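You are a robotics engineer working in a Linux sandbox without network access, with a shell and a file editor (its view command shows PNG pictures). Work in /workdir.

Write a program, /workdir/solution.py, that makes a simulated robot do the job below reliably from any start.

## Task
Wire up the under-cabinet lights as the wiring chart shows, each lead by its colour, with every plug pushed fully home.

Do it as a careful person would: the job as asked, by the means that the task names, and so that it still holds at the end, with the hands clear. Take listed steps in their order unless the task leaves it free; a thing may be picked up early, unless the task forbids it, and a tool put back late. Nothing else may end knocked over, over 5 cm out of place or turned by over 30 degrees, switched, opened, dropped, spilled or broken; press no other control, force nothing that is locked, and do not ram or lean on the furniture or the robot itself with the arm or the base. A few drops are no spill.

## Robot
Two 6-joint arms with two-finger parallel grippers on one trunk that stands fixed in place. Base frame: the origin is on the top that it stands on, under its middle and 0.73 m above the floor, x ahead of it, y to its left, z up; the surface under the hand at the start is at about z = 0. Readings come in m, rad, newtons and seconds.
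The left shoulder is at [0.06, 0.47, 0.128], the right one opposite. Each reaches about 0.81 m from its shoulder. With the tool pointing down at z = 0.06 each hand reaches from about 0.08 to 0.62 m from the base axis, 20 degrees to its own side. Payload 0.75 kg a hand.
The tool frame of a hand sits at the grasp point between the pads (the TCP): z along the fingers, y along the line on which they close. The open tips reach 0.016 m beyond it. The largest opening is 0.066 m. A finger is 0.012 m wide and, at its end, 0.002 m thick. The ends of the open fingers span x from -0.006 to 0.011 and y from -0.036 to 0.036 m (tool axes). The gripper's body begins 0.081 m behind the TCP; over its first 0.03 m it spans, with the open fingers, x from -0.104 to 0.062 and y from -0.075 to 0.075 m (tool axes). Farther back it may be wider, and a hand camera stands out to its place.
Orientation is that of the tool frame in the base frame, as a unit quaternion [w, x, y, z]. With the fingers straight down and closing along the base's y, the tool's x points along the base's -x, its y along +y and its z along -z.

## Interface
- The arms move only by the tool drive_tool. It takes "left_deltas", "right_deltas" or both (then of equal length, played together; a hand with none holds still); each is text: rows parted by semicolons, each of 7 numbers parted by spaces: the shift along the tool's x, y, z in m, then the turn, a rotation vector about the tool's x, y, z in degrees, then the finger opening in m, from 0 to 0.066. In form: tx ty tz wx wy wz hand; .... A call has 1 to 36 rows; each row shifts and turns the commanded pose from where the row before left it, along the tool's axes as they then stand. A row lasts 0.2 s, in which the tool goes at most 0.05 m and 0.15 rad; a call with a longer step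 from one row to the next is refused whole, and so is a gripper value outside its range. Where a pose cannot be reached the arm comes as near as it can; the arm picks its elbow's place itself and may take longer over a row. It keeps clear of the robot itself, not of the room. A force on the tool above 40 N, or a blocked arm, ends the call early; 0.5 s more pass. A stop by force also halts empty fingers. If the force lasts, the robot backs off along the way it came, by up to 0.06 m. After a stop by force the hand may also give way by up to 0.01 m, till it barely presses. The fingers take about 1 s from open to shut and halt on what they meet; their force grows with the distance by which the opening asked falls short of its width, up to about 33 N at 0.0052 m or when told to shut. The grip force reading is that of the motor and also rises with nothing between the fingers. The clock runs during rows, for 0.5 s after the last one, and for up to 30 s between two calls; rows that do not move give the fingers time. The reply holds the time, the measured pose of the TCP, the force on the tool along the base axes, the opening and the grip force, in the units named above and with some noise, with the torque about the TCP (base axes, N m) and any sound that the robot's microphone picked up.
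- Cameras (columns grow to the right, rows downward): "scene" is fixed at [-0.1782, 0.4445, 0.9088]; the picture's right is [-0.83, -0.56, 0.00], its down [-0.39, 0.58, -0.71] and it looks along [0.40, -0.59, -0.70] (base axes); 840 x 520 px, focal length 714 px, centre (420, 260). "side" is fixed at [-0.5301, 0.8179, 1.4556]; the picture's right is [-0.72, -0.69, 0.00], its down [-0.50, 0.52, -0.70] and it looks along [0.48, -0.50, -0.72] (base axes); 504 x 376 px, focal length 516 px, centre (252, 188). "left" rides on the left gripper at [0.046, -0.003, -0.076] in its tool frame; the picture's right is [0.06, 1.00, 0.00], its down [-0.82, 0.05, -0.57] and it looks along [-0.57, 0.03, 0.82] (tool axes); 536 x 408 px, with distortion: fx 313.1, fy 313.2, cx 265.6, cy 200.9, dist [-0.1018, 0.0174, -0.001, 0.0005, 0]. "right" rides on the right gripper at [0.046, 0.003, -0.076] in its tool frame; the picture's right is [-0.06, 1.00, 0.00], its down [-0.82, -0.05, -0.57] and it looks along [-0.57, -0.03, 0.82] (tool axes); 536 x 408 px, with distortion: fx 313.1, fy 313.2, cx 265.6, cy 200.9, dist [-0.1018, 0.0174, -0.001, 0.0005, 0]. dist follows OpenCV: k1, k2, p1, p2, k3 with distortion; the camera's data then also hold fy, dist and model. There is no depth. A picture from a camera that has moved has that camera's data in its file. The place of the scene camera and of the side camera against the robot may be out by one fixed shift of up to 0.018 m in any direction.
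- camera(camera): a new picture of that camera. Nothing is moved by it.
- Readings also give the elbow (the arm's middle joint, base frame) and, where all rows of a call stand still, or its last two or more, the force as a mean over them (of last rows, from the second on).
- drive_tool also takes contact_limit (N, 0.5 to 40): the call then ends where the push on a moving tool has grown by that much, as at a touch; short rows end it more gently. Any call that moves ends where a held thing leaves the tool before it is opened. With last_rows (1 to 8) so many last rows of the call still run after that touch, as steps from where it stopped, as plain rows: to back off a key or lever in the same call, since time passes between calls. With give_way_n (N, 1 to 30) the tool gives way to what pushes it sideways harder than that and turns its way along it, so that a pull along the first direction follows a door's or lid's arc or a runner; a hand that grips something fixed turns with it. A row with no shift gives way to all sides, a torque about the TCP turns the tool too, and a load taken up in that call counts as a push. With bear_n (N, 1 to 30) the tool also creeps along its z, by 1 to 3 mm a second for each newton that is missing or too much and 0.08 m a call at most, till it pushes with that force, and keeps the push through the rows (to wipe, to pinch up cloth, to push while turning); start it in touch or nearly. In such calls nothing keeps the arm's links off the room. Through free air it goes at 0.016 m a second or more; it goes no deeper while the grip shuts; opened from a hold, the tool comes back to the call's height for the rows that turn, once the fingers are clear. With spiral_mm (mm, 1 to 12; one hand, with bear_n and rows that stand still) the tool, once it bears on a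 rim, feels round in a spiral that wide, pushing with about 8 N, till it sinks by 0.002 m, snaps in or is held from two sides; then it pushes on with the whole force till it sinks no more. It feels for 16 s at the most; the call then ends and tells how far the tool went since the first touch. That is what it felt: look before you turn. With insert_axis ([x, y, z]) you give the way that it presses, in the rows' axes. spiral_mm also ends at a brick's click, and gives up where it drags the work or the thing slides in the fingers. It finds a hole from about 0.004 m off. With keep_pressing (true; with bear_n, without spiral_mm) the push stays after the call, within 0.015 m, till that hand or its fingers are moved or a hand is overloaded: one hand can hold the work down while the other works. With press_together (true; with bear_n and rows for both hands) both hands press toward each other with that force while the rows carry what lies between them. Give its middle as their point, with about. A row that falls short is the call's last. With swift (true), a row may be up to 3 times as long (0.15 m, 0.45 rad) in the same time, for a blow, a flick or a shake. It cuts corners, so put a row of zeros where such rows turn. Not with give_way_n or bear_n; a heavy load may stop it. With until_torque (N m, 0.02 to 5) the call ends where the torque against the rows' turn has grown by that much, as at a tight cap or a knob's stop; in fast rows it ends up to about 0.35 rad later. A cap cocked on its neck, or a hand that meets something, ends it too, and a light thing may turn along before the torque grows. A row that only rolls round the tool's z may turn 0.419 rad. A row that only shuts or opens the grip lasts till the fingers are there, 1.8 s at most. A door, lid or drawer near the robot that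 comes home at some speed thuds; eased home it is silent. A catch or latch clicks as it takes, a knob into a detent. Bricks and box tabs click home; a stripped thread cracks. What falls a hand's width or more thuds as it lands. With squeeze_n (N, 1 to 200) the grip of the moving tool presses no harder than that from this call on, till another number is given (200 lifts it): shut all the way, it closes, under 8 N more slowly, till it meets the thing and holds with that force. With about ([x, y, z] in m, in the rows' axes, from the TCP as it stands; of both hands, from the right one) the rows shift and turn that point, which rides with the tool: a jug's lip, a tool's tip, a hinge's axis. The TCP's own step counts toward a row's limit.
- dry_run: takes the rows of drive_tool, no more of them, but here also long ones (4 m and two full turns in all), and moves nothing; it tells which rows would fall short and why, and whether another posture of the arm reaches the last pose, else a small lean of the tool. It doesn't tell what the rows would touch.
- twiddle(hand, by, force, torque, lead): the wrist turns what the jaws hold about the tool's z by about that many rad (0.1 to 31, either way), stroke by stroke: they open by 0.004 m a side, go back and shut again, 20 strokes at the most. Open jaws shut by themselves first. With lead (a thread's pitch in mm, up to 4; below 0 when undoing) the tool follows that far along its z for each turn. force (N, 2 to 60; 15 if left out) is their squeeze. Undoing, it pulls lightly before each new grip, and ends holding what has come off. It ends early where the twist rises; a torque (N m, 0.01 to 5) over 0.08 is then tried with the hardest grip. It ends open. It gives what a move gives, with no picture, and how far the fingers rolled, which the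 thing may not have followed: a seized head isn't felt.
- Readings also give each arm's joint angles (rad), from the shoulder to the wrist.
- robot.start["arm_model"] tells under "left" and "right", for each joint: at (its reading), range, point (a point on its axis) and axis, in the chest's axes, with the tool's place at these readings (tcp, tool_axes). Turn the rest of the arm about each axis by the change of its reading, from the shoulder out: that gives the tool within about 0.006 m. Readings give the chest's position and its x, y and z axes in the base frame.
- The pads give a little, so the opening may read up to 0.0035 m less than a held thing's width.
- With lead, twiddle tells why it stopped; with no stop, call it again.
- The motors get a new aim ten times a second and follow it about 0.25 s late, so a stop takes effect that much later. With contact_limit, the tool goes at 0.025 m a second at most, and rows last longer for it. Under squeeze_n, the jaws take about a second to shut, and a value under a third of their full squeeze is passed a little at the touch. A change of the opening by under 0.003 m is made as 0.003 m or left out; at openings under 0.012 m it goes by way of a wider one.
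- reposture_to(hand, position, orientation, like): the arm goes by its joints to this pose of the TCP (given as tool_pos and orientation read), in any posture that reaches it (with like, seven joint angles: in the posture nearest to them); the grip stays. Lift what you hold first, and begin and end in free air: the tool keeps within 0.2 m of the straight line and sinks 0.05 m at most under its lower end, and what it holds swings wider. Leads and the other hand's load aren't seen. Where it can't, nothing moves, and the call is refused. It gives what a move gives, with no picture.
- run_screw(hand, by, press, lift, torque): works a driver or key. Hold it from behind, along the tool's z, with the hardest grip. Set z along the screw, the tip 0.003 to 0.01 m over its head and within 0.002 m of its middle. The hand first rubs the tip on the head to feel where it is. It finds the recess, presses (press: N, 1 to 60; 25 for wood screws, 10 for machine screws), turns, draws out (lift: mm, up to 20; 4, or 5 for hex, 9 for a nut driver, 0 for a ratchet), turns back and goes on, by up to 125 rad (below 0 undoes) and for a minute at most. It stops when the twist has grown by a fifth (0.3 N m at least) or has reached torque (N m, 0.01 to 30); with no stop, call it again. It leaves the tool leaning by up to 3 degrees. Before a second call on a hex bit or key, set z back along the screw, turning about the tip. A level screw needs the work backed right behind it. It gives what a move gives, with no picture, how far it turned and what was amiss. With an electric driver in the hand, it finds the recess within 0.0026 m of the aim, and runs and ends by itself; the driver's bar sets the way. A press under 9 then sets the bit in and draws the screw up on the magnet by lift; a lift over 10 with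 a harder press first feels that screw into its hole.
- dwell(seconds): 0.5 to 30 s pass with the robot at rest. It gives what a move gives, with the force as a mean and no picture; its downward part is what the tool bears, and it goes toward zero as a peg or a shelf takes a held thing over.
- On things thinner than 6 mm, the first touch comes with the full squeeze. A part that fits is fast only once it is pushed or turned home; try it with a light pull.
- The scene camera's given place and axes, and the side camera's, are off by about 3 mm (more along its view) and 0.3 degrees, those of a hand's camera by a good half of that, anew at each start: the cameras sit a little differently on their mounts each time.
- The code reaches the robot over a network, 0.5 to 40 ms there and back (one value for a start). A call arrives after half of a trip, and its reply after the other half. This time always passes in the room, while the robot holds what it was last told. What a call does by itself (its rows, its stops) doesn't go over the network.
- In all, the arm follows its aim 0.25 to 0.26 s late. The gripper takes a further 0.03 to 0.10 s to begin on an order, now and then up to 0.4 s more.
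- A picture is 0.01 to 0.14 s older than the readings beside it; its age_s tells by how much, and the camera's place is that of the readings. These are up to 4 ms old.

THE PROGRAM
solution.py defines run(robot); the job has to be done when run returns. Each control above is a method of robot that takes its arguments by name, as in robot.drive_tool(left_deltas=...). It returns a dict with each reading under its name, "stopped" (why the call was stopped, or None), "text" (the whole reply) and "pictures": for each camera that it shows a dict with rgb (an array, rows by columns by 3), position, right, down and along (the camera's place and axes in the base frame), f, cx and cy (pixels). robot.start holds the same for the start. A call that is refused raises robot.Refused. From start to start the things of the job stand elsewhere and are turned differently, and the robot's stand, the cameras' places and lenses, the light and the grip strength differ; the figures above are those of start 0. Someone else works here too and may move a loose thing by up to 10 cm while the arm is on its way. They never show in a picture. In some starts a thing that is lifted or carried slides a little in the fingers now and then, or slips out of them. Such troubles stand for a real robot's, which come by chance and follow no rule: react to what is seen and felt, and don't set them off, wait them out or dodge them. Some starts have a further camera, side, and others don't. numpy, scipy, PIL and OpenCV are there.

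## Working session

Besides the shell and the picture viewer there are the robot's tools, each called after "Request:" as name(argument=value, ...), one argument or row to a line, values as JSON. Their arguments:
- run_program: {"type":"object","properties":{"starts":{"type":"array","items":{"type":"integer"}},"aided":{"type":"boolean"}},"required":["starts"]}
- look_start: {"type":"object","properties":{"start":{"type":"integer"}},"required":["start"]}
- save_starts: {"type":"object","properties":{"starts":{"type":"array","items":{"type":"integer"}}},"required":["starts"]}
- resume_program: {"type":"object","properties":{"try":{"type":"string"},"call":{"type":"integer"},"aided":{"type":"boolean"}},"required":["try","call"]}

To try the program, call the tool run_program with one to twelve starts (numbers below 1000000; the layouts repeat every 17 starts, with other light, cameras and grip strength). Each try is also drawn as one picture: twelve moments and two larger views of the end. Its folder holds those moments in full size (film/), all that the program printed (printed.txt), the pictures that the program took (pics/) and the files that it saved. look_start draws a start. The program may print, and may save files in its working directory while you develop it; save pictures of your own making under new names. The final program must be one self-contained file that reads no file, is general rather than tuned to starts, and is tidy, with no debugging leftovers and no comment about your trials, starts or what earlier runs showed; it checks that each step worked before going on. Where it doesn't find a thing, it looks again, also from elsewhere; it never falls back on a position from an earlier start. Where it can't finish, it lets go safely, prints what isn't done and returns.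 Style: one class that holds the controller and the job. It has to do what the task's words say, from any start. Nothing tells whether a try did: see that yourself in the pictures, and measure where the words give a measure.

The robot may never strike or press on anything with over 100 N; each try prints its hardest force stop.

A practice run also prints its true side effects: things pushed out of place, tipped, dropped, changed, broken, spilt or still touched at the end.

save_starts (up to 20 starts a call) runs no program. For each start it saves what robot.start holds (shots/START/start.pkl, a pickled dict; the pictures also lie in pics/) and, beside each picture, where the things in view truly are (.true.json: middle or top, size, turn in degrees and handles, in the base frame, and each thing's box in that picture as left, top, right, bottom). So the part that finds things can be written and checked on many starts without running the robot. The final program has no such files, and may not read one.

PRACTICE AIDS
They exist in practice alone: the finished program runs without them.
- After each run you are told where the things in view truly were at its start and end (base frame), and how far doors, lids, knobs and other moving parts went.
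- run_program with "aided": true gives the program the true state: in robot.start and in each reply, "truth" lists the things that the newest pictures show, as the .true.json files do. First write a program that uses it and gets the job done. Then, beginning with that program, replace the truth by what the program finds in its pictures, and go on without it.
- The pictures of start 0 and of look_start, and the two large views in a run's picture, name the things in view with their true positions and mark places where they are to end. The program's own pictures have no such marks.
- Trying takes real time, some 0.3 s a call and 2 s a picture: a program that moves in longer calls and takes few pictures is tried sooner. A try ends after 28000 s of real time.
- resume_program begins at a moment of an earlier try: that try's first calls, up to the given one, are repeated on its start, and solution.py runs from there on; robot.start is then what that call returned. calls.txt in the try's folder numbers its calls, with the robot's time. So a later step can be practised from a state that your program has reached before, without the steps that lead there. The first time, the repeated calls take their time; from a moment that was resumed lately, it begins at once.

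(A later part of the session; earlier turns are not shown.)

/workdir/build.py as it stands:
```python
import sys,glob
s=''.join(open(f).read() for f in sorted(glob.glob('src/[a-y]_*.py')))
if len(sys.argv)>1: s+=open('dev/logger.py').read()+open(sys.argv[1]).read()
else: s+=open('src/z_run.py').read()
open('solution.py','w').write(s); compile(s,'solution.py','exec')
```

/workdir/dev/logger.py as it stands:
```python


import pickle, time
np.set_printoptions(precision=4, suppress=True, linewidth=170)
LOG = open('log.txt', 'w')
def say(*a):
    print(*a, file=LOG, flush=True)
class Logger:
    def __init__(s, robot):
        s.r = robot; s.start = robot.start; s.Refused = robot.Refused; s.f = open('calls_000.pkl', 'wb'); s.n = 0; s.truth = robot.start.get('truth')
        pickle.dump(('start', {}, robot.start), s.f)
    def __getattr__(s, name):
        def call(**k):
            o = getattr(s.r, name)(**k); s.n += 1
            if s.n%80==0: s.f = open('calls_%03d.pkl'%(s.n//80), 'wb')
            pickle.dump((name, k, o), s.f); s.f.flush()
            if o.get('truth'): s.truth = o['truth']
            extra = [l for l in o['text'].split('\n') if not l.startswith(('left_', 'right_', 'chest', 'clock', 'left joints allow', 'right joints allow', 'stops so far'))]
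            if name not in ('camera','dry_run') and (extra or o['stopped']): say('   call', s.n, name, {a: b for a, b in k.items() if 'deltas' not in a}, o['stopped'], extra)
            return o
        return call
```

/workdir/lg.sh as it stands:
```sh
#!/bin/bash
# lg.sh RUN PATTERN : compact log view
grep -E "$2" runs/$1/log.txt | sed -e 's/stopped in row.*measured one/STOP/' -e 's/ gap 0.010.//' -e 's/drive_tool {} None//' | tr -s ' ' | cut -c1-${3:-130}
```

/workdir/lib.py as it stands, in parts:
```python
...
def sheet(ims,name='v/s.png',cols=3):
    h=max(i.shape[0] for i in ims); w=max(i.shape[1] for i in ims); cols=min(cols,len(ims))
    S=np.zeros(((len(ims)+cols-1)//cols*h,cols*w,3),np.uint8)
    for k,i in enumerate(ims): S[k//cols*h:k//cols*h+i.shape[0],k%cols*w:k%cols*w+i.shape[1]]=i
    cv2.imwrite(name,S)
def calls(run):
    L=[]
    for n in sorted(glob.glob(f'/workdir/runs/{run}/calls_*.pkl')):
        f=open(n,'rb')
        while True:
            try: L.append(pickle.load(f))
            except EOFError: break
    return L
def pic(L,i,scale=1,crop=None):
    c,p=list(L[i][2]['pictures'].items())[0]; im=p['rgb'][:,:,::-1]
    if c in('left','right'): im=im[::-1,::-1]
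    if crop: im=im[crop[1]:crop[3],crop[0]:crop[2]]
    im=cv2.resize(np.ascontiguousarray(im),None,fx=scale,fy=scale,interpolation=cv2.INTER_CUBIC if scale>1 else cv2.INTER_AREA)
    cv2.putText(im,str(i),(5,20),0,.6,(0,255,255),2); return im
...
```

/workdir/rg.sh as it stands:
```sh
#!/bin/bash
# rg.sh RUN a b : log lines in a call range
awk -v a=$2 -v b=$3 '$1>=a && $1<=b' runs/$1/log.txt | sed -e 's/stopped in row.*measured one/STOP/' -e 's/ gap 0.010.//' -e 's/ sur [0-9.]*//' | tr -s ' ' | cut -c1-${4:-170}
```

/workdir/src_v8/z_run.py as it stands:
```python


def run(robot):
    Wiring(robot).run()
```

```bash
cd /workdir; cat pv.py; cat lib.py | head -60; ./rg.sh 018_start175 656 680 170 | grep -E "SURVEY|CHOOSE|PLAN|lying|TROUBLE|DRAW"; ./rg.sh 018_start180 648 662 200;  ./rg.sh 018_start183 714 728 200
```

```text
# python3 pv.py RUN "range(a,b)" scale cols [crop]
from lib import *
L=calls(sys.argv[1]); sel=eval(sys.argv[2]); sc=float(sys.argv[3]); cols=int(sys.argv[4]); crop=eval(sys.argv[5]) if len(sys.argv)>5 else None
I=[i for i in sel if 0<i<len(L) and L[i][0]=='camera']; print(I)
sheet([pic(L,i,sc,crop) for i in I],cols=cols)
# dev: loads the program's sources as a module namespace
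import pickle,time,sys,glob,os
exec(compile(''.join(open(_f).read() for _f in sorted(glob.glob('/workdir/src/[a-y]_*.py'))),'/workdir/solution.py','exec'))
np.set_printoptions(precision=4,suppress=True,linewidth=170)
def draw(view,res=None,scale=2,label=None,rot=True):
    im=cv2.resize(np.ascontiguousarray(view.rgb[:,:,::-1]).astype(np.uint8),None,fx=scale,fy=scale,interpolation=cv2.INTER_CUBIC)
    for r in ([] if res is None else res if isinstance(res,list) else [res]):
        for row,a in zip(r.rows,r.agree):
            p=tuple(((row[3:5]+.5)*scale-.5).round().astype(int)); cv2.circle(im,p,4 if row[7]>10 else 1,(0,255,0) if a else (0,0,255),1)
    if rot: im=np.ascontiguousarray(im[::-1,::-1])
    if label is not None: cv2.putText(im,str(label),(5,20),0,.6,(0,255,255),2)
    return im
def sheet(ims,name='v/s.png',cols=3):
    h=max(i.shape[0] for i in ims); w=max(i.shape[1] for i in ims); cols=min(cols,len(ims))
    S=np.zeros(((len(ims)+cols-1)//cols*h,cols*w,3),np.uint8)
    for k,i in enumerate(ims): S[k//cols*h:k//cols*h+i.shape[0],k%cols*w:k%cols*w+i.shape[1]]=i
    cv2.imwrite(name,S)
def calls(run):
    L=[]
    for n in sorted(glob.glob(f'/workdir/runs/{run}/calls_*.pkl')):
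        f=open(n,'rb')
        while True:
            try: L.append(pickle.load(f))
            except EOFError: break
    return L
def pic(L,i,scale=1,crop=None):
    c,p=list(L[i][2]['pictures'].items())[0]; im=p['rgb'][:,:,::-1]
    if c in('left','right'): im=im[::-1,::-1]
    if crop: im=im[crop[1]:crop[3],crop[0]:crop[2]]
    im=cv2.resize(np.ascontiguousarray(im),None,fx=scale,fy=scale,interpolation=cv2.INTER_CUBIC if scale>1 else cv2.INTER_AREA)
    cv2.putText(im,str(i),(5,20),0,.6,(0,255,255),2); return im
def replay_views(run):
    """views with poses, by running the program's look() on the logged calls"""
    L=calls(run); rb=Record(start=L[0][2]); w=Wiring(rb); w.find_rail(); V={}
    for i,e in enumerate(L):
        if 'right_tool_pos' in e[2]:
            w.now=e[2]
            for a in w.arms.values(): w.take_readings(a)
        if e[0]=='camera' and e[1]['camera'] in w.arms:
            rb.camera=lambda camera:e[2]; V[i]=w.look(w.arms[e[1]['camera']])
    return L,w,V
def views(run):
    f=open(f'/workdir/runs/{run}/views.pkl','rb'); V={}
    while True:
        try: n,v=pickle.load(f); V[n]=v
        except EOFError: return V
def full_view(L,V,i):
    v=make_view(L[i][2]['pictures'][V[i].arm]); v.pose=V[i].pose; return v
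661 SURVEY whi(-137,253,84)0.81
661 CHOOSE white (-137,253,84) dimmer out
663 PLAN white (-136,252,84) right tilt 25 [-5.7 0.0 16.6] cost 2.0 crowd 1.5 11/4 5/7 21/2 3/10 31/2
665 lying (-136,250,85) z 6.7 [-1.6 -0.5 0.7] [-0.2 2.1 1.0] sh 0.99 sup 144 | [-1.6 -0.5 0.7] [-0.2 2.1 1.0] sh 0.99 sup 144 | [-2.0 -0.4 1.0] [2.0 2.2 1.4] sh 1.00 sup 
665 PLAN white (-136,250,85) right tilt 25 [-5.7 0.0 16.6] cost 2.0 crowd 1.5 11/4 5/7 21/2 3/10 31/2
667 lying (-136,251,85) z 6.7 [0.3 0.0 0.1] [0.4 -0.5 -0.1] sh 1.00 sup 143
648 move r to [-30.3 100.6 81.1] err [0.5 2.5 -0.5] F [ 1.2 1.3 -4.1] gap 0.0237 sag [4.8 -14.6 13.5 4.8 -15.0 11.6]
649 look r 1 sh 0.60 sup 58
649 DEPTH splitter in 9.9 sh 1.00 sup 146 home
650 move r to [-200.6 300.6 177.3] err [-1.4 2.0 -4.0] F [ -6.5 -15.6 -4.6] gap 0.0659 sag [1.0 -23.6 22.5 9.2 -21.9 6.7]
651 look r 1 sh 0.80 sup 71
651 SURVEY whi(-126,274,69)0.73
651 CHOOSE white (-126,274,69) dimmer out
652 move r to [-130.5 265.5 109.6] err [3.9 -2.8 -2.3] F [ -7.2 -12.7 -3.1] gap 0.0659 sag [5.4 -23.3 17.5 11.4 -19.5 7.8]
653 look r 1 sh 0.88 sup 105
653 PLAN white (-126,275,69) right tilt 25 [0.3 0.0 16.6] cost 1.8 crowd 1.1 29/3 32/5 24/0 36/8 16/0
654 move r to [-132.7 257.6 63.4] err [-0.6 -1.4 1.3] F [-5.1 -8.4 2. ] gap 0.0399 sag [5.6 -18.5 11.4 10.5 -16.3 7.1]
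655 look r 0 sh 0.82 sup 7
655 lying (-125,274,65) z 8.4 [0.1 -1.0 1.9] [-9.7 1.3 -3.6] sh 0.93 sup 139 | [-0.3 -0.6 2.3] [-1.8 1.5 -2.6] sh 0.72 sup 105 | [-0.4 -1.0 2.4] [-10.0 1.9 -3.5] sh 0.93 sup 139
655 PLAN white (-125,274,65) right tilt 25 [0.3 0.0 16.6] cost 1.8 crowd 1.1 29/3 32/5 24/0 36/8 16/0
656 move r to [-128.2 267.7 43.3] err [-0.9 -1.6 1.2] F [ -4.8 -10.1 0. ] gap 0.0239 sag [4.7 -14.7 7.9 14.8 -18.3 4.5]
657 look r 0 sh 0.67 sup 2
657 lying (-125,274,65) z 8.1 [0.2 -0.0 -0.3] [-1.0 -0.9 -0.1] sh 0.95 sup 137
658 move r to [-124.9 274.9 24.7] err [-0.5 0.2 0.1] F [-5.3 -8.9 1.2] gap 0.0239 sag [3.5 -14.7 8.4 17.6 -19.2 1.8]
659 TROUBLE in pick the fingers have missed the white plug
662 move r to [-133.0 259.7 66.0] err [2.1 -0.7 -1.4] F [ 5.8 10.3 -2.6] gap 0.0239 sag [6.1 -18.4 13.0 16.5 -24.2 5.0]
714 move r to [-200.6 300.6 177.3] err [-2.2 -1.1 -1.3] F [ -6.5 -11.7 -4.2] gap 0.0659 sag [-4.8 -9.7 -20.1 10.2 8.9 1.2]
715 look r 1 sh 0.79 sup 75
715 SURVEY whi(-123,275,66)0.76
715 CHOOSE white (-123,275,66) dimmer out
716 move r to [-127.5 266.5 109.6] err [3.3 -2.1 -1.1] F [ -7.1 -10.3 -1.4] gap 0.0659 sag [0.7 -8.1 -25.7 6.8 12.4 4.1]
717 look r 1 sh 0.93 sup 110
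717 PLAN white (-123,276,66) right tilt 25 [0.3 0.0 16.6] cost 1.8 crowd 1.1 25/4 27/6 21/1 30/10 14/0
718 move r to [-130.6 258.9 63.4] err [-0.7 2.0 -0.6] F [-4.9 -8.6 0.9] gap 0.0400 sag [-0.9 -12.6 -18.2 6.4 6.7 1.2]
719 look r 0 sh 0.93 sup 7
719 lying (-124,275,64) z 8.5 [-0.9 0.7 2.7] [-4.6 1.2 -0.9] sh 0.72 sup 107 | [-1.1 0.7 2.9] [-4.7 1.4 -0.9] sh 0.72 sup 107 | [-0.8 0.4 2.5] [-10.7 0.9 -1.5] sh 0.95 sup 141
719 PLAN white (-124,275,64) right tilt 25 [0.3 0.0 16.6] cost 1.8 crowd 1.1 25/4 27/6 21/1 30/10 14/0
720 move r to [-127.0 268.5 43.3] err [0.6 0.8 -0.4] F [-4. -8.2 1.6] gap 0.0240 sag [-0.3 -14.8 -15.2 5.7 5.9 0.8]
721 look r 0 sh 0.71 sup 2
721 lying (-124,276,64) z 8.1 [0.3 0.1 -0.3] [0.6 -0.0 -0.1] sh 0.96 sup 139
722 move r to [-123.4 276.2 24.7] err [1.0 1.9 7.1] F [ -4.8 -10.4 8.4] gap 0.0240 sag [-0.3 -8.8 -12.7 5.7 5.6 2.9]
723 move r to [-123.4 276.2 24.7] err [1.6 2.9 6.9] F [-1.3 -1.8 11.7] gap 0.0240 sag [-0.0 -4.1 -9.3 4.8 8.0 0.4]
724 move r to [-123.4 276.2 24.7] err [1.4 3.1 6.7] F [ 2.8 5.1 13.8] gap 0.0240 sag [-0.5 0.4 -6.0 6.3 11.3 -2.4]
725 TROUBLE in pick the fingers have missed the white plug
728 move r to [-128.0 260.7 72.3] err [-1.4 -3.3 -12.9] F [ 6.1 10.9 -2.7] gap 0.0240 sag [-0.4 -8.6 -7.9 7.9 7.0 -1.9]
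```

```bash
cd /workdir; cat > t53.py <<'E'
from lib import *
ims=[]
for run,I in (('018_start175',(638,640,642)),('018_start180',(653,655,657)),('018_start183',(717,719,721))):
    L=calls(run)
    ims+=[pic(L,i,0.8) for i in I]
    n=I[-1]
    for k in range(n,n+7):
        if 'right_opening' in L[k][2]: print(run,k,L[k][0],L[k][2]['right_opening'],L[k][2]['right_gripper_force'],L[k][2]['right_force'],[l for l in L[k][2]['text'].split('\n') if 'heard' in l])
sheet(ims,cols=3)
E
python3 t53.py
```

```text
018_start175 643 drive_tool 0.024 0.1 [-1.9, -4.1, 2.4] []
018_start175 644 drive_tool 0.024 0.0 [-4.0, -4.6, 1.9] []
018_start175 645 drive_tool 0.024 0.0 [-2.3, -5.7, 1.0] []
018_start175 646 drive_tool 0.0 26.2 [-4.0, -8.7, 0.5] []
018_start175 647 drive_tool 0.0 25.6 [-5.0, -6.9, 0.6] []
018_start175 648 drive_tool 0.024 0.2 [-3.8, -5.8, 0.3] []
018_start180 658 drive_tool 0.0239 0.1 [-5.3, -8.9, 1.2] []
018_start180 659 drive_tool 0.0 25.9 [-1.0, -1.8, 1.4] []
018_start180 660 drive_tool 0.0 25.6 [0.3, -2.0, 2.0] []
018_start180 661 drive_tool 0.0239 0.0 [-1.5, -1.5, 1.2] []
018_start180 662 drive_tool 0.0239 0.1 [5.8, 10.3, -2.6] []
018_start180 663 drive_tool 0.0655 0.0 [-6.5, -14.5, -5.0] []
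018_start183 722 drive_tool 0.024 0.1 [-4.8, -10.4, 8.4] []
018_start183 723 drive_tool 0.024 0.0 [-1.3, -1.8, 11.7] []
018_start183 724 drive_tool 0.024 0.0 [2.8, 5.1, 13.8] []
018_start183 725 drive_tool 0.0 25.5 [-2.6, -3.4, 12.2] []
018_start183 726 drive_tool 0.0 25.9 [-2.5, -3.8, 12.8] []
018_start183 727 drive_tool 0.024 0.0 [2.2, 1.8, 13.2] []
```

View /workdir/v/s.png

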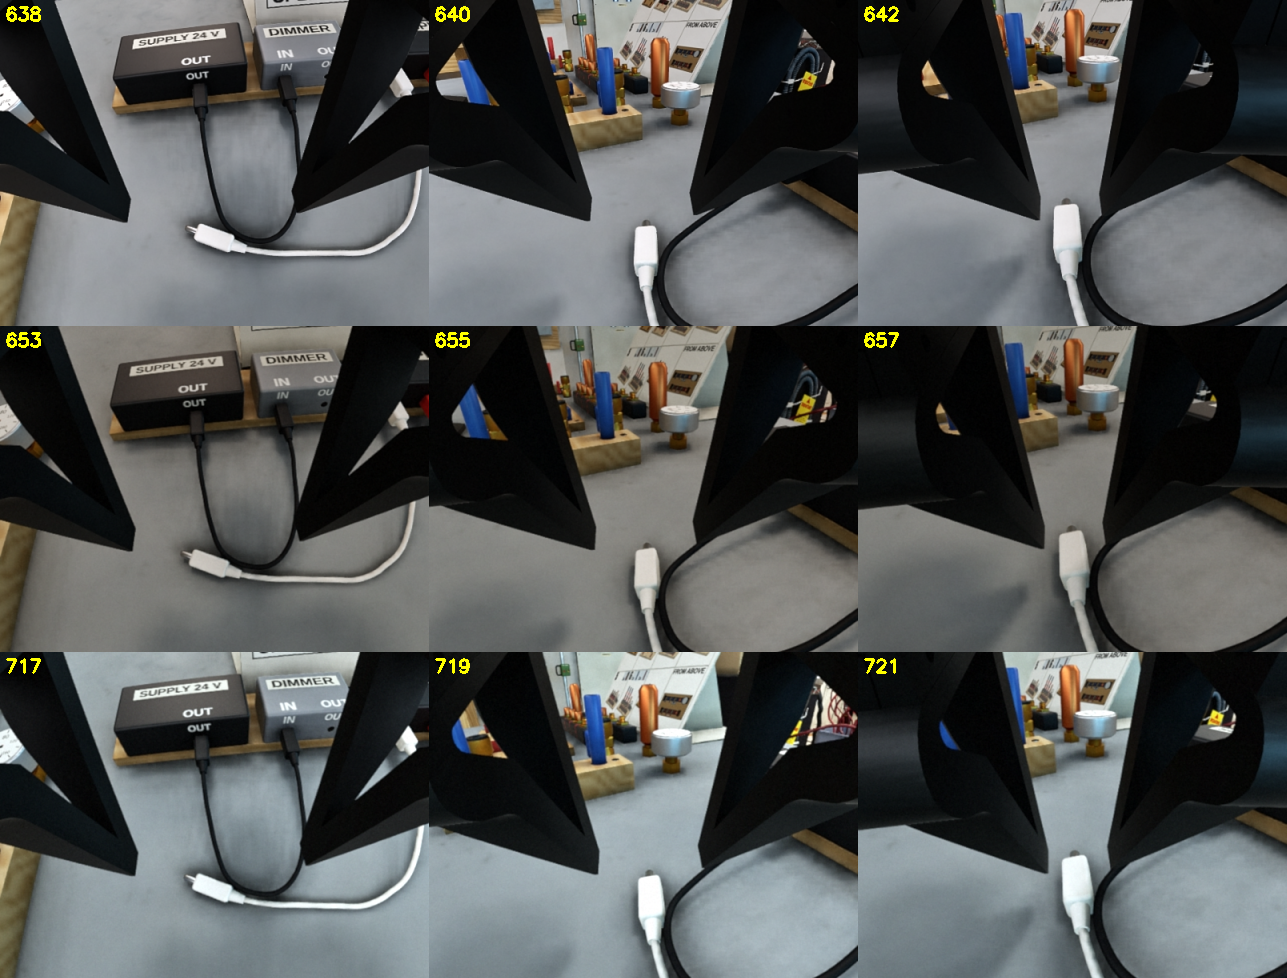

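```bash
cd /workdir; python3 build.py dev/full.py
```

```text
(no output)
```

Request:
run_program(
  starts=[1013,1009],
  aided=true,
)

```text
start 1013: the program ran to its end; ended at 978 s after 738 calls; force stops 2, the hardest at 56 N; side effects: none; picture: runs/020_start1013/film.png
truly, at the start (base frame, m): black lead middle [0.24, -0.087, 0.003]; black plug middle [0.319, -0.105, 0.006], turned -122.0 degrees; black plug middle [0.292, -0.149, 0.006], turned -122.0 degrees; white lead middle [0.259, 0.029, 0.003]; white plug middle [0.34, 0.025, 0.006], turned -111.0 degrees; white plug middle [0.321, -0.024, 0.006], turned -111.0 degrees; red lead middle [0.297, -0.57, 0.002]; red plug middle [0.377, -0.491, 0.006], turned -59.0 degrees; red plug middle [0.404, -0.535, 0.006], turned -59.0 degrees; blue lead middle [0.328, -0.156, 0.002]; blue plug middle [0.402, -0.065, 0.006], turned -78.0 degrees; blue plug middle [0.413, -0.116, 0.006], turned -78.0 degrees; yellow lead middle [0.189, -0.324, 0.002]; yellow plug middle [0.297, -0.294, 0.006], turned -88.0 degrees; yellow plug middle [0.299, -0.346, 0.006], turned -88.0 degrees; hot water header middle [0.409, 0.527, 0.026], turned -90.0 degrees
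truly, at the end (base frame, m): black lead middle [0.38, -0.008, 0.033]; black plug middle [0.441, 0.045, 0.026], turned -89.0 degrees; black plug middle [0.441, -0.03, 0.026], turned -90.0 degrees; white lead middle [0.366, -0.102, 0.016]; white plug middle [0.441, -0.07, 0.026], turned -90.0 degrees; white plug middle [0.441, -0.132, 0.026], turned -90.0 degrees; red lead middle [0.352, -0.294, 0.011]; red plug middle [0.441, -0.172, 0.026], turned -89.0 degrees; red plug middle [0.441, -0.417, 0.026], turned -91.0 degrees; blue lead middle [0.34, -0.292, 0.012]; blue plug middle [0.441, -0.212, 0.026], turned -90.0 degrees; blue plug middle [0.441, -0.325, 0.026], turned -90.0 degrees; yellow lead middle [0.355, -0.38, 0.012]; yellow plug middle [0.441, -0.252, 0.026], turned -89.0 degrees; yellow plug middle [0.441, -0.509, 0.026], turned -90.0 degrees; blue handled valve middle [0.314, 0.3, 0.03], turned -102.0 degrees
Trouble: stopped in row 2 (right hand): the force on the tool passed its limit at 56 N (the readings are from after the stop); the commanded pose is now the measured one

start 1009: the program ran to its end; ended at 1086 s after 779 calls; force stops 0; side effects: none; picture: runs/020_start1009/film.png
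truly, at the start (base frame, m): black lead middle [0.312, -0.049, 0.003]; black plug middle [0.392, -0.035, 0.006], turned -98.0 degrees; black plug middle [0.384, -0.086, 0.006], turned -98.0 degrees; white lead middle [0.299, 0.047, 0.003]; white plug middle [0.364, 0.095, 0.006], turned -73.0 degrees; white plug middle [0.38, 0.045, 0.006], turned -73.0 degrees; red lead middle [0.218, -0.34, 0.003]; red plug middle [0.328, -0.37, 0.006], turned -117.0 degrees; red plug middle [0.3, -0.415, 0.006], turned -117.0 degrees; blue lead middle [0.273, -0.12, 0.002]; blue plug middle [0.384, -0.136, 0.006], turned -112.0 degrees; blue plug middle [0.365, -0.184, 0.006], turned -112.0 degrees; yellow lead middle [0.21, -0.263, 0.003]; yellow plug middle [0.317, -0.225, 0.006], turned -82.0 degrees; yellow plug middle [0.321, -0.276, 0.006], turned -84.0 degrees; copper hammer arrester middle [0.465, 0.349, 0.05], turned -90.0 degrees
truly, at the end (base frame, m): black lead middle [0.366, 0.058, 0.016]; black plug middle [0.441, 0.095, 0.026], turned -90.0 degrees; black plug middle [0.441, 0.02, 0.026], turned -90.0 degrees; white lead middle [0.365, -0.05, 0.018]; white plug middle [0.441, -0.02, 0.026], turned -90.0 degrees; white plug middle [0.441, -0.082, 0.026], turned -90.0 degrees; red lead middle [0.353, -0.241, 0.01]; red plug middle [0.441, -0.122, 0.026], turned -89.0 degrees; red plug middle [0.441, -0.367, 0.026], turned -90.0 degrees; blue lead middle [0.408, -0.191, 0.013]; blue plug middle [0.441, -0.162, 0.026], turned -90.0 degrees; blue plug middle [0.441, -0.275, 0.026], turned -90.0 degrees; yellow lead middle [0.356, -0.33, 0.012]; yellow plug middle [0.441, -0.202, 0.026], turned -90.0 degrees; yellow plug middle [0.441, -0.459, 0.026], turned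 -91.0 degrees; blue handled valve middle [0.314, 0.35, 0.03], turned -102.0 degrees
```

```bash
cd /workdir; ./lg.sh 020_start1013 "TROUBLE|SNAG|DRAW|CHOOSE|RESYNC|END|passed" 200
```

```text
17 CHOOSE red (-76,-258,33) splitter A
24 DRAW yellow (-155,-60,3) cable 243 ideal 191 [-334.0 -75.9 16.0] -> [-375.9 -37.6 16.0] right tilt 0 [3.7 0.0 10.0] cost 0.1 crowd 0.1
 call 28 drive_tool {} STOP']
28 TROUBLE in follow STOP
30 RESYNC
37 CHOOSE red (-77,-259,33) splitter A
48 DRAW yellow (-156,-60,3) cable 243 ideal 191 [-306.9 -62.7 16.0] -> [-404.9 -44.1 16.0] right tilt 0 [3.7 0.0 10.0] cost 0.0 crowd 0.0
 call 53 drive_tool {} STOP']
71 SNAG
78 RESYNC
85 CHOOSE red (-77,-259,33) splitter A
138 CHOOSE red (-75,-222,-51) range light
186 CHOOSE yellow (-145,-66,3) splitter C
195 DRAW yellow (-146,-67,3) cable 243 ideal 191 [-330.6 -97.1 15.8] -> [-411.0 -33.6 15.8] right tilt -15 [6.4 0.0 9.8] cost 0.6 crowd 0.1
232 CHOOSE yellow (-227,-21,-3) splitter C
279 CHOOSE yellow (-212,-124,-84) pantry light
337 CHOOSE blue (-41,116,12) sink light
394 CHOOSE blue (-52,163,33) splitter B
442 CHOOSE black (-136,127,-33) supply out
445 DRAW white (-114,257,-21) cable 179 ideal 129 [-232.3 285.8 16.0] -> [-295.0 243.7 16.0] right tilt 0 [3.7 0.0 10.0] cost 0.0 crowd 0.0
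481 CHOOSE black (-136,127,-33) supply out
537 CHOOSE black (-147,133,-93) dimmer in
542 DRAW white (-184,285,12) cable 179 ideal 129 [-286.6 233.2 15.8] -> [-310.3 205.8 15.8] left tilt -14 [5.8 -2.7 9.8] cost 1.1 crowd 0.0
572 CHOOSE black (-143,137,-87) dimmer in
626 CHOOSE white (-196,174,9) splitter in
668 CHOOSE white (-137,247,75) dimmer out
END 10 10 calls 738 clock 978.0 cpu 132
```

```bash
cd /workdir; ./rg.sh 020_start1013 24 80 190; ./rg.sh 020_start1013 195 215 190; grep STOP -n runs/020_start1013/log.txt; grep "stopped in" runs/020_start1013/log.txt | cut -c1-400
```

```text
24 DRAW yellow (-155,-60,3) cable 243 ideal 191 [-334.0 -75.9 16.0] -> [-375.9 -37.6 16.0] right tilt 0 [3.7 0.0 10.0] cost 0.1 crowd 0.1
25 move r to [-334.0 -75.9 56.0] err [1.6 1.0 0.4] F [-0.3 0.9 4.5] gap 0.0299 sag [2.8 -5.5 -6.0 9.3 3.0 3.4]
26 move r to [-334.0 -75.9 28.0] err [0.2 1.0 1.0] F [ 0.7 -0.5 4.4] gap 0.0299 sag [0.5 -7.2 -2.0 11.6 -1.4 -5.1]
27 move r to [-334.0 -75.9 22.0] err [0.3 1.7 2.7] F [-2.5 -7. 25.4] gap 0.0296 sag [-1.8 -5.1 4.2 13.6 -10.0 -7.3]
28 TROUBLE in follow STOP
29 move r to [-190.0 -120.0 180.0] err [-1.9 2.8 -5.1] F [-5.1 -2.4 -3.4] gap 0.0660 sag [-0.2 -10.9 -2.6 4.6 -4.2 -5.5]
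30 RESYNC
31 look r 1 sh 0.78 sup 238
32 move r to [-169.7 -273.3 180.0] err [-0.9 1.8 -4.3] F [-3.2 0.3 -1.4] gap 0.0660 sag [-5.3 -11.8 -10.9 5.3 3.2 -9.3]
33 look r 1 sh 0.70 sup 134
34 move r to [-190.0 180.0 180.0] err [0.5 -1.2 -3.0] F [-6.1 -9.8 -4.5] gap 0.0660 sag [-3.2 -14.7 -12.8 3.4 1.6 -3.2]
35 look r 1 sh 0.82 sup 270
36 move r to [-200.3 300.5 177.3] err [-1.0 0.6 -1.6] F [ -6.3 -15.2 -5. ] gap 0.0660 sag [-3.4 -17.2 -11.4 0.8 0.8 0.8]
37 look r 1 sh 0.78 sup 141
37 SURVEY bla(-135,127,-30)0.80 bla(-162,86,-30)0.59 blu(-42,115,12)0.88 blu(-52,167,15)0.85 red(-49,-303,33)0.86 red(-77,-259,33)0.85 whi(-113,256,-21)0.82 whi(-131,209,-21)0.76 yel(-156,-6
37 CHOOSE red (-77,-259,33) splitter A
38 move r to [-259.6 -59.4 130.0] err [2.7 0.8 5.2] F [5.1 5. 1.3] gap 0.0660 sag [0.3 -9.1 -6.3 1.1 -0.4 -0.2]
39 look r 1 sh 0.71 sup 259
40 move r to [-312.7 -31.1 130.0] err [0.9 0.7 -1.8] F [ 1.1 -0.4 3.5] gap 0.0660 sag [0.4 -13.4 -6.4 2.2 3.2 -0.9]
41 look r 1 sh 0.68 sup 30
42 move r to [-265.5 -55.4 130.0] err [-0.9 -2.3 -0.9] F [-3.9 -3.4 -2.3] gap 0.0660 sag [4.8 -12.4 -9.9 -0.1 0.9 6.2]
43 look r 1 sh 0.72 sup 252
48 DRAW yellow (-156,-60,3) cable 243 ideal 191 [-306.9 -62.7 16.0] -> [-404.9 -44.1 16.0] right tilt 0 [3.7 0.0 10.0] cost 0.0 crowd 0.0
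49 move r to [-306.9 -62.7 56.0] err [-1.3 0.6 0.8] F [2. 0.3 4.1] gap 0.0299 sag [-0.8 -8.8 -10.8 1.3 1.3 0.8]
50 move r to [-306.9 -62.7 28.0] err [-0.2 0.7 1.0] F [0.6 0.6 3.9] gap 0.0299 sag [0.0 -7.5 -9.2 -1.6 -1.1 1.8]
51 move r to [-306.9 -62.7 22.0] err [1.5 1.1 0.8] F [-0.1 -3.1 16.7] gap 0.0303 sag [-0.3 -8.3 -6.0 2.7 -2.5 -3.1]
52 move r to [-306.9 -62.7 20.5] err [1.4 1.3 2.3] F [-0.8 -4.6 28.5] gap 0.0309 sag [-0.3 -8.3 -6.0 2.7 -2.5 -3.1]
54 haul [-307.0 -54.0 49.5] lag [-3.1 -8.5 -8.7 -11.9 28.3 -4.7] F [ 0.8 0.5 -4.1] gap 0.0000
55 haul [-287.8 -62.6 78.2] lag [-8.0 1.9 -11.8 -20.8 20.4 -8.2] F [ 0. 1. -6.4] gap 0.0000
56 haul [-268.4 -69.6 104.4] lag [-2.5 3.4 -15.5 -18.6 22.2 -4.2] F [-0.7 -0.3 -4.8] gap 0.0000
57 haul [-249.5 -73.5 128.8] lag [0.6 13.8 -19.8 -21.4 25.2 -0.5] F [-2.6 -3.4 -3. ] gap 0.0000
58 haul [-230.7 -77.3 163.1] lag [5.4 3.9 -21.6 -23.3 24.4 2.1] F [-1.1 0.6 -5. ] gap 0.0000
59 haul [-209.7 -80.4 187.9] lag [15.3 15.4 -21.7 -23.8 22.4 8.1] F [-3.7 -2.8 -3. ] gap 0.0000
60 haul [-193.5 -83.1 217.9] lag [14.9 18.1 -26.3 -23.5 20.1 4.4] F [-4.5 -3.2 -3.2] gap 0.0000
61 haul [-175.8 -86.0 248.6] lag [12.9 24.6 -28.1 -23.3 14.4 1.6] F [-5.1 -2.3 -5.4] gap 0.0000
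62 haul [-155.1 -88.4 274.1] lag [17.6 23.1 -36.8 -23.7 23.6 2.4] F [-5.6 -2.1 -4.9] gap 0.0000
63 haul [-156.1 -98.2 279.9] lag [21.8 10.1 -25.2 -27.9 23.9 5.7] F [5.1 3.5 3.5] gap 0.0000
64 haul [-154.9 -106.6 280.5] lag [20.5 8.3 -21.3 -29.9 23.8 2.2] F [5.9 2.3 3.8] gap 0.0000
65 haul [-154.6 -116.4 280.0] lag [25.6 7.6 -19.4 -34.1 22.4 7.9] F [5.4 3.2 2.5] gap 0.0000
66 haul [-154.8 -127.6 279.3] lag [29.2 9.6 -25.0 -35.4 21.1 9.1] F [5.7 3.3 3.7] gap 0.0000
67 haul [-153.8 -137.3 281.0] lag [31.8 9.3 -22.3 -35.3 19.4 16.2] F [4.7 2.5 1.6] gap 0.0000
68 haul [-154.3 -146.0 279.9] lag [30.7 8.2 -26.8 -36.3 22.3 13.2] F [5.9 2.3 4.8] gap 0.0000
69 haul [-154.3 -157.5 282.3] lag [38.0 11.9 -30.0 -36.4 20.4 21.8] F [5.2 1.4 4.7] gap 0.0000
70 haul [-152.5 -167.5 282.7] lag [41.8 10.0 -28.8 -36.1 21.3 22.5] F [5.9 3. 4.6] gap 0.0000
71 haul [-149.7 -143.0 278.8] lag [32.2 29.1 -41.5 -33.9 15.0 20.0] F [-4.4 -2.3 -3.4] gap 0.0000
71 SNAG
71 TOP
74 move r to [-149.3 -142.6 323.9] err [3.8 -8.4 -2.1] F [-5.2 -1.8 -5.9] gap 0.0241 sag [9.0 18.2 -34.2 -33.2 15.4 23.6]
77 move r to [-190.0 -120.0 180.0] err [4.7 -1.5 -0.0] F [1.1 0.6 3.8] gap 0.0656 sag [14.9 12.6 -28.9 -29.9 17.5 20.6]
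78 RESYNC
79 look r 1 sh 0.80 sup 240
80 move r to [-172.1 -272.9 180.0] err [3.6 -2.3 0.4] F [-3.4 0.9 -1.9] gap 0.0656 sag [5.9 3.6 -19.9 -20.9 8.5 11.6]
195 DRAW yellow (-146,-67,3) cable 243 ideal 191 [-330.6 -97.1 15.8] -> [-411.0 -33.6 15.8] right tilt -15 [6.4 0.0 9.8] cost 0.6 crowd 0.1
196 move r to [-332.0 -86.8 54.4] err [-0.4 -0.5 1.8] F [0.2 1. 3.6] gap 0.0299 sag [2.9 -8.3 -11.3 3.4 1.9 1.0]
197 move r to [-330.6 -97.1 27.8] err [0.2 1.5 -0.2] F [-0.8 0.6 3.3] gap 0.0299 sag [4.0 -11.4 -8.7 1.5 2.9 -1.2]
198 move r to [-330.6 -97.1 21.8] err [-0.2 1.5 -0.4] F [-0.1 1.3 7.2] gap 0.0299 sag [4.7 -15.2 -5.9 -1.1 3.6 0.6]
199 move r to [-330.6 -97.1 20.3] err [-0.1 1.6 1.1] F [ 0.1 4.6 13.6] gap 0.0303 sag [4.7 -15.2 -5.9 -1.1 3.6 0.6]
201 haul [-331.3 -95.9 35.7] lag [4.3 -17.8 -10.0 5.8 2.8 4.0] F [-0.6 -0.1 -5.7] gap 0.0020
202 haul [-331.0 -97.6 47.0] lag [1.7 -11.3 -15.0 4.5 1.9 5.7] F [ 0. 0.5 -6.2] gap 0.0020
203 haul [-316.6 -98.1 62.7] lag [10.1 0.2 -15.2 1.4 -6.3 7.8] F [ 0.5 -0.2 -4.4] gap 0.0020
204 haul [-307.1 -93.0 75.7] lag [-0.8 -6.2 -8.4 -2.2 -5.8 -5.0] F [-0.7 -1.1 -4.8] gap 0.0020
205 haul [-295.3 -93.5 87.6] lag [-2.4 -8.5 -15.3 -4.6 2.8 -4.5] F [ 0.9 0.6 -4.2] gap 0.0020
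206 haul [-281.0 -93.3 101.9] lag [1.8 -7.6 -18.2 -2.4 5.0 1.9] F [ 0.9 0.3 -5.1] gap 0.0020
207 haul [-270.8 -90.6 116.4] lag [-6.3 -8.6 -20.1 -2.9 9.0 -7.7] F [-1. -0.1 -5.8] gap 0.0020
208 haul [-257.3 -91.1 128.3] lag [-0.3 4.7 -24.0 -5.1 12.6 0.5] F [-3.4 -5.1 -2.4] gap 0.0020
209 haul [-245.8 -90.8 148.6] lag [-2.5 -10.8 -18.5 -3.4 -1.9 -2.7] F [ 0.3 0.3 -5. ] gap 0.0020
210 haul [-232.6 -88.9 158.5] lag [1.0 6.0 -23.7 -0.8 6.0 -4.6] F [-4.1 -4.4 -3.2] gap 0.0020
211 haul [-220.6 -86.7 174.0] lag [-1.9 3.6 -23.0 -1.4 4.6 -6.7] F [-3.5 -4.1 -4.2] gap 0.0020
212 haul [-207.8 -84.9 189.3] lag [-1.5 -0.9 -18.7 -1.8 5.4 1.3] F [-4.8 -4.7 -3.7] gap 0.0020
213 haul [-196.1 -84.2 203.0] lag [0.8 0.6 -21.9 -4.4 8.7 -1.9] F [-2. -3.6 -3.8] gap 0.0020
214 haul [-183.8 -83.9 217.1] lag [6.1 0.7 -23.0 -6.2 9.1 -0.0] F [-5.3 -3.1 -4.2] gap 0.0020
215 haul [-172.1 -82.3 233.5] lag [3.5 2.4 -21.6 -1.5 6.6 2.4] F [-5.3 -4.7 -5.4] gap 0.0020
   call 28 drive_tool {} stopped in row 2 (right hand): the force on the tool passed its limit at 56 N (the readings are from after the stop); the commanded pose is now the measured one ['stopped in row 2 (right hand): the force on the tool passed its limit at 56 N (the readings are from after the stop); the commanded pose is now the measured one']
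28 TROUBLE in follow stopped in row 2 (right hand): the force on the tool passed its limit at 56 N (the readings are from after the stop); the commanded pose is now the measured one
   call 53 drive_tool {} stopped in row 1 (right hand): the force on the tool passed its limit at 50 N (the readings are from after the stop); the commanded pose is now the measured one ['stopped in row 1 (right hand): the force on the tool passed its limit at 50 N (the readings are from after the stop); the commanded pose is now the measured one']
```

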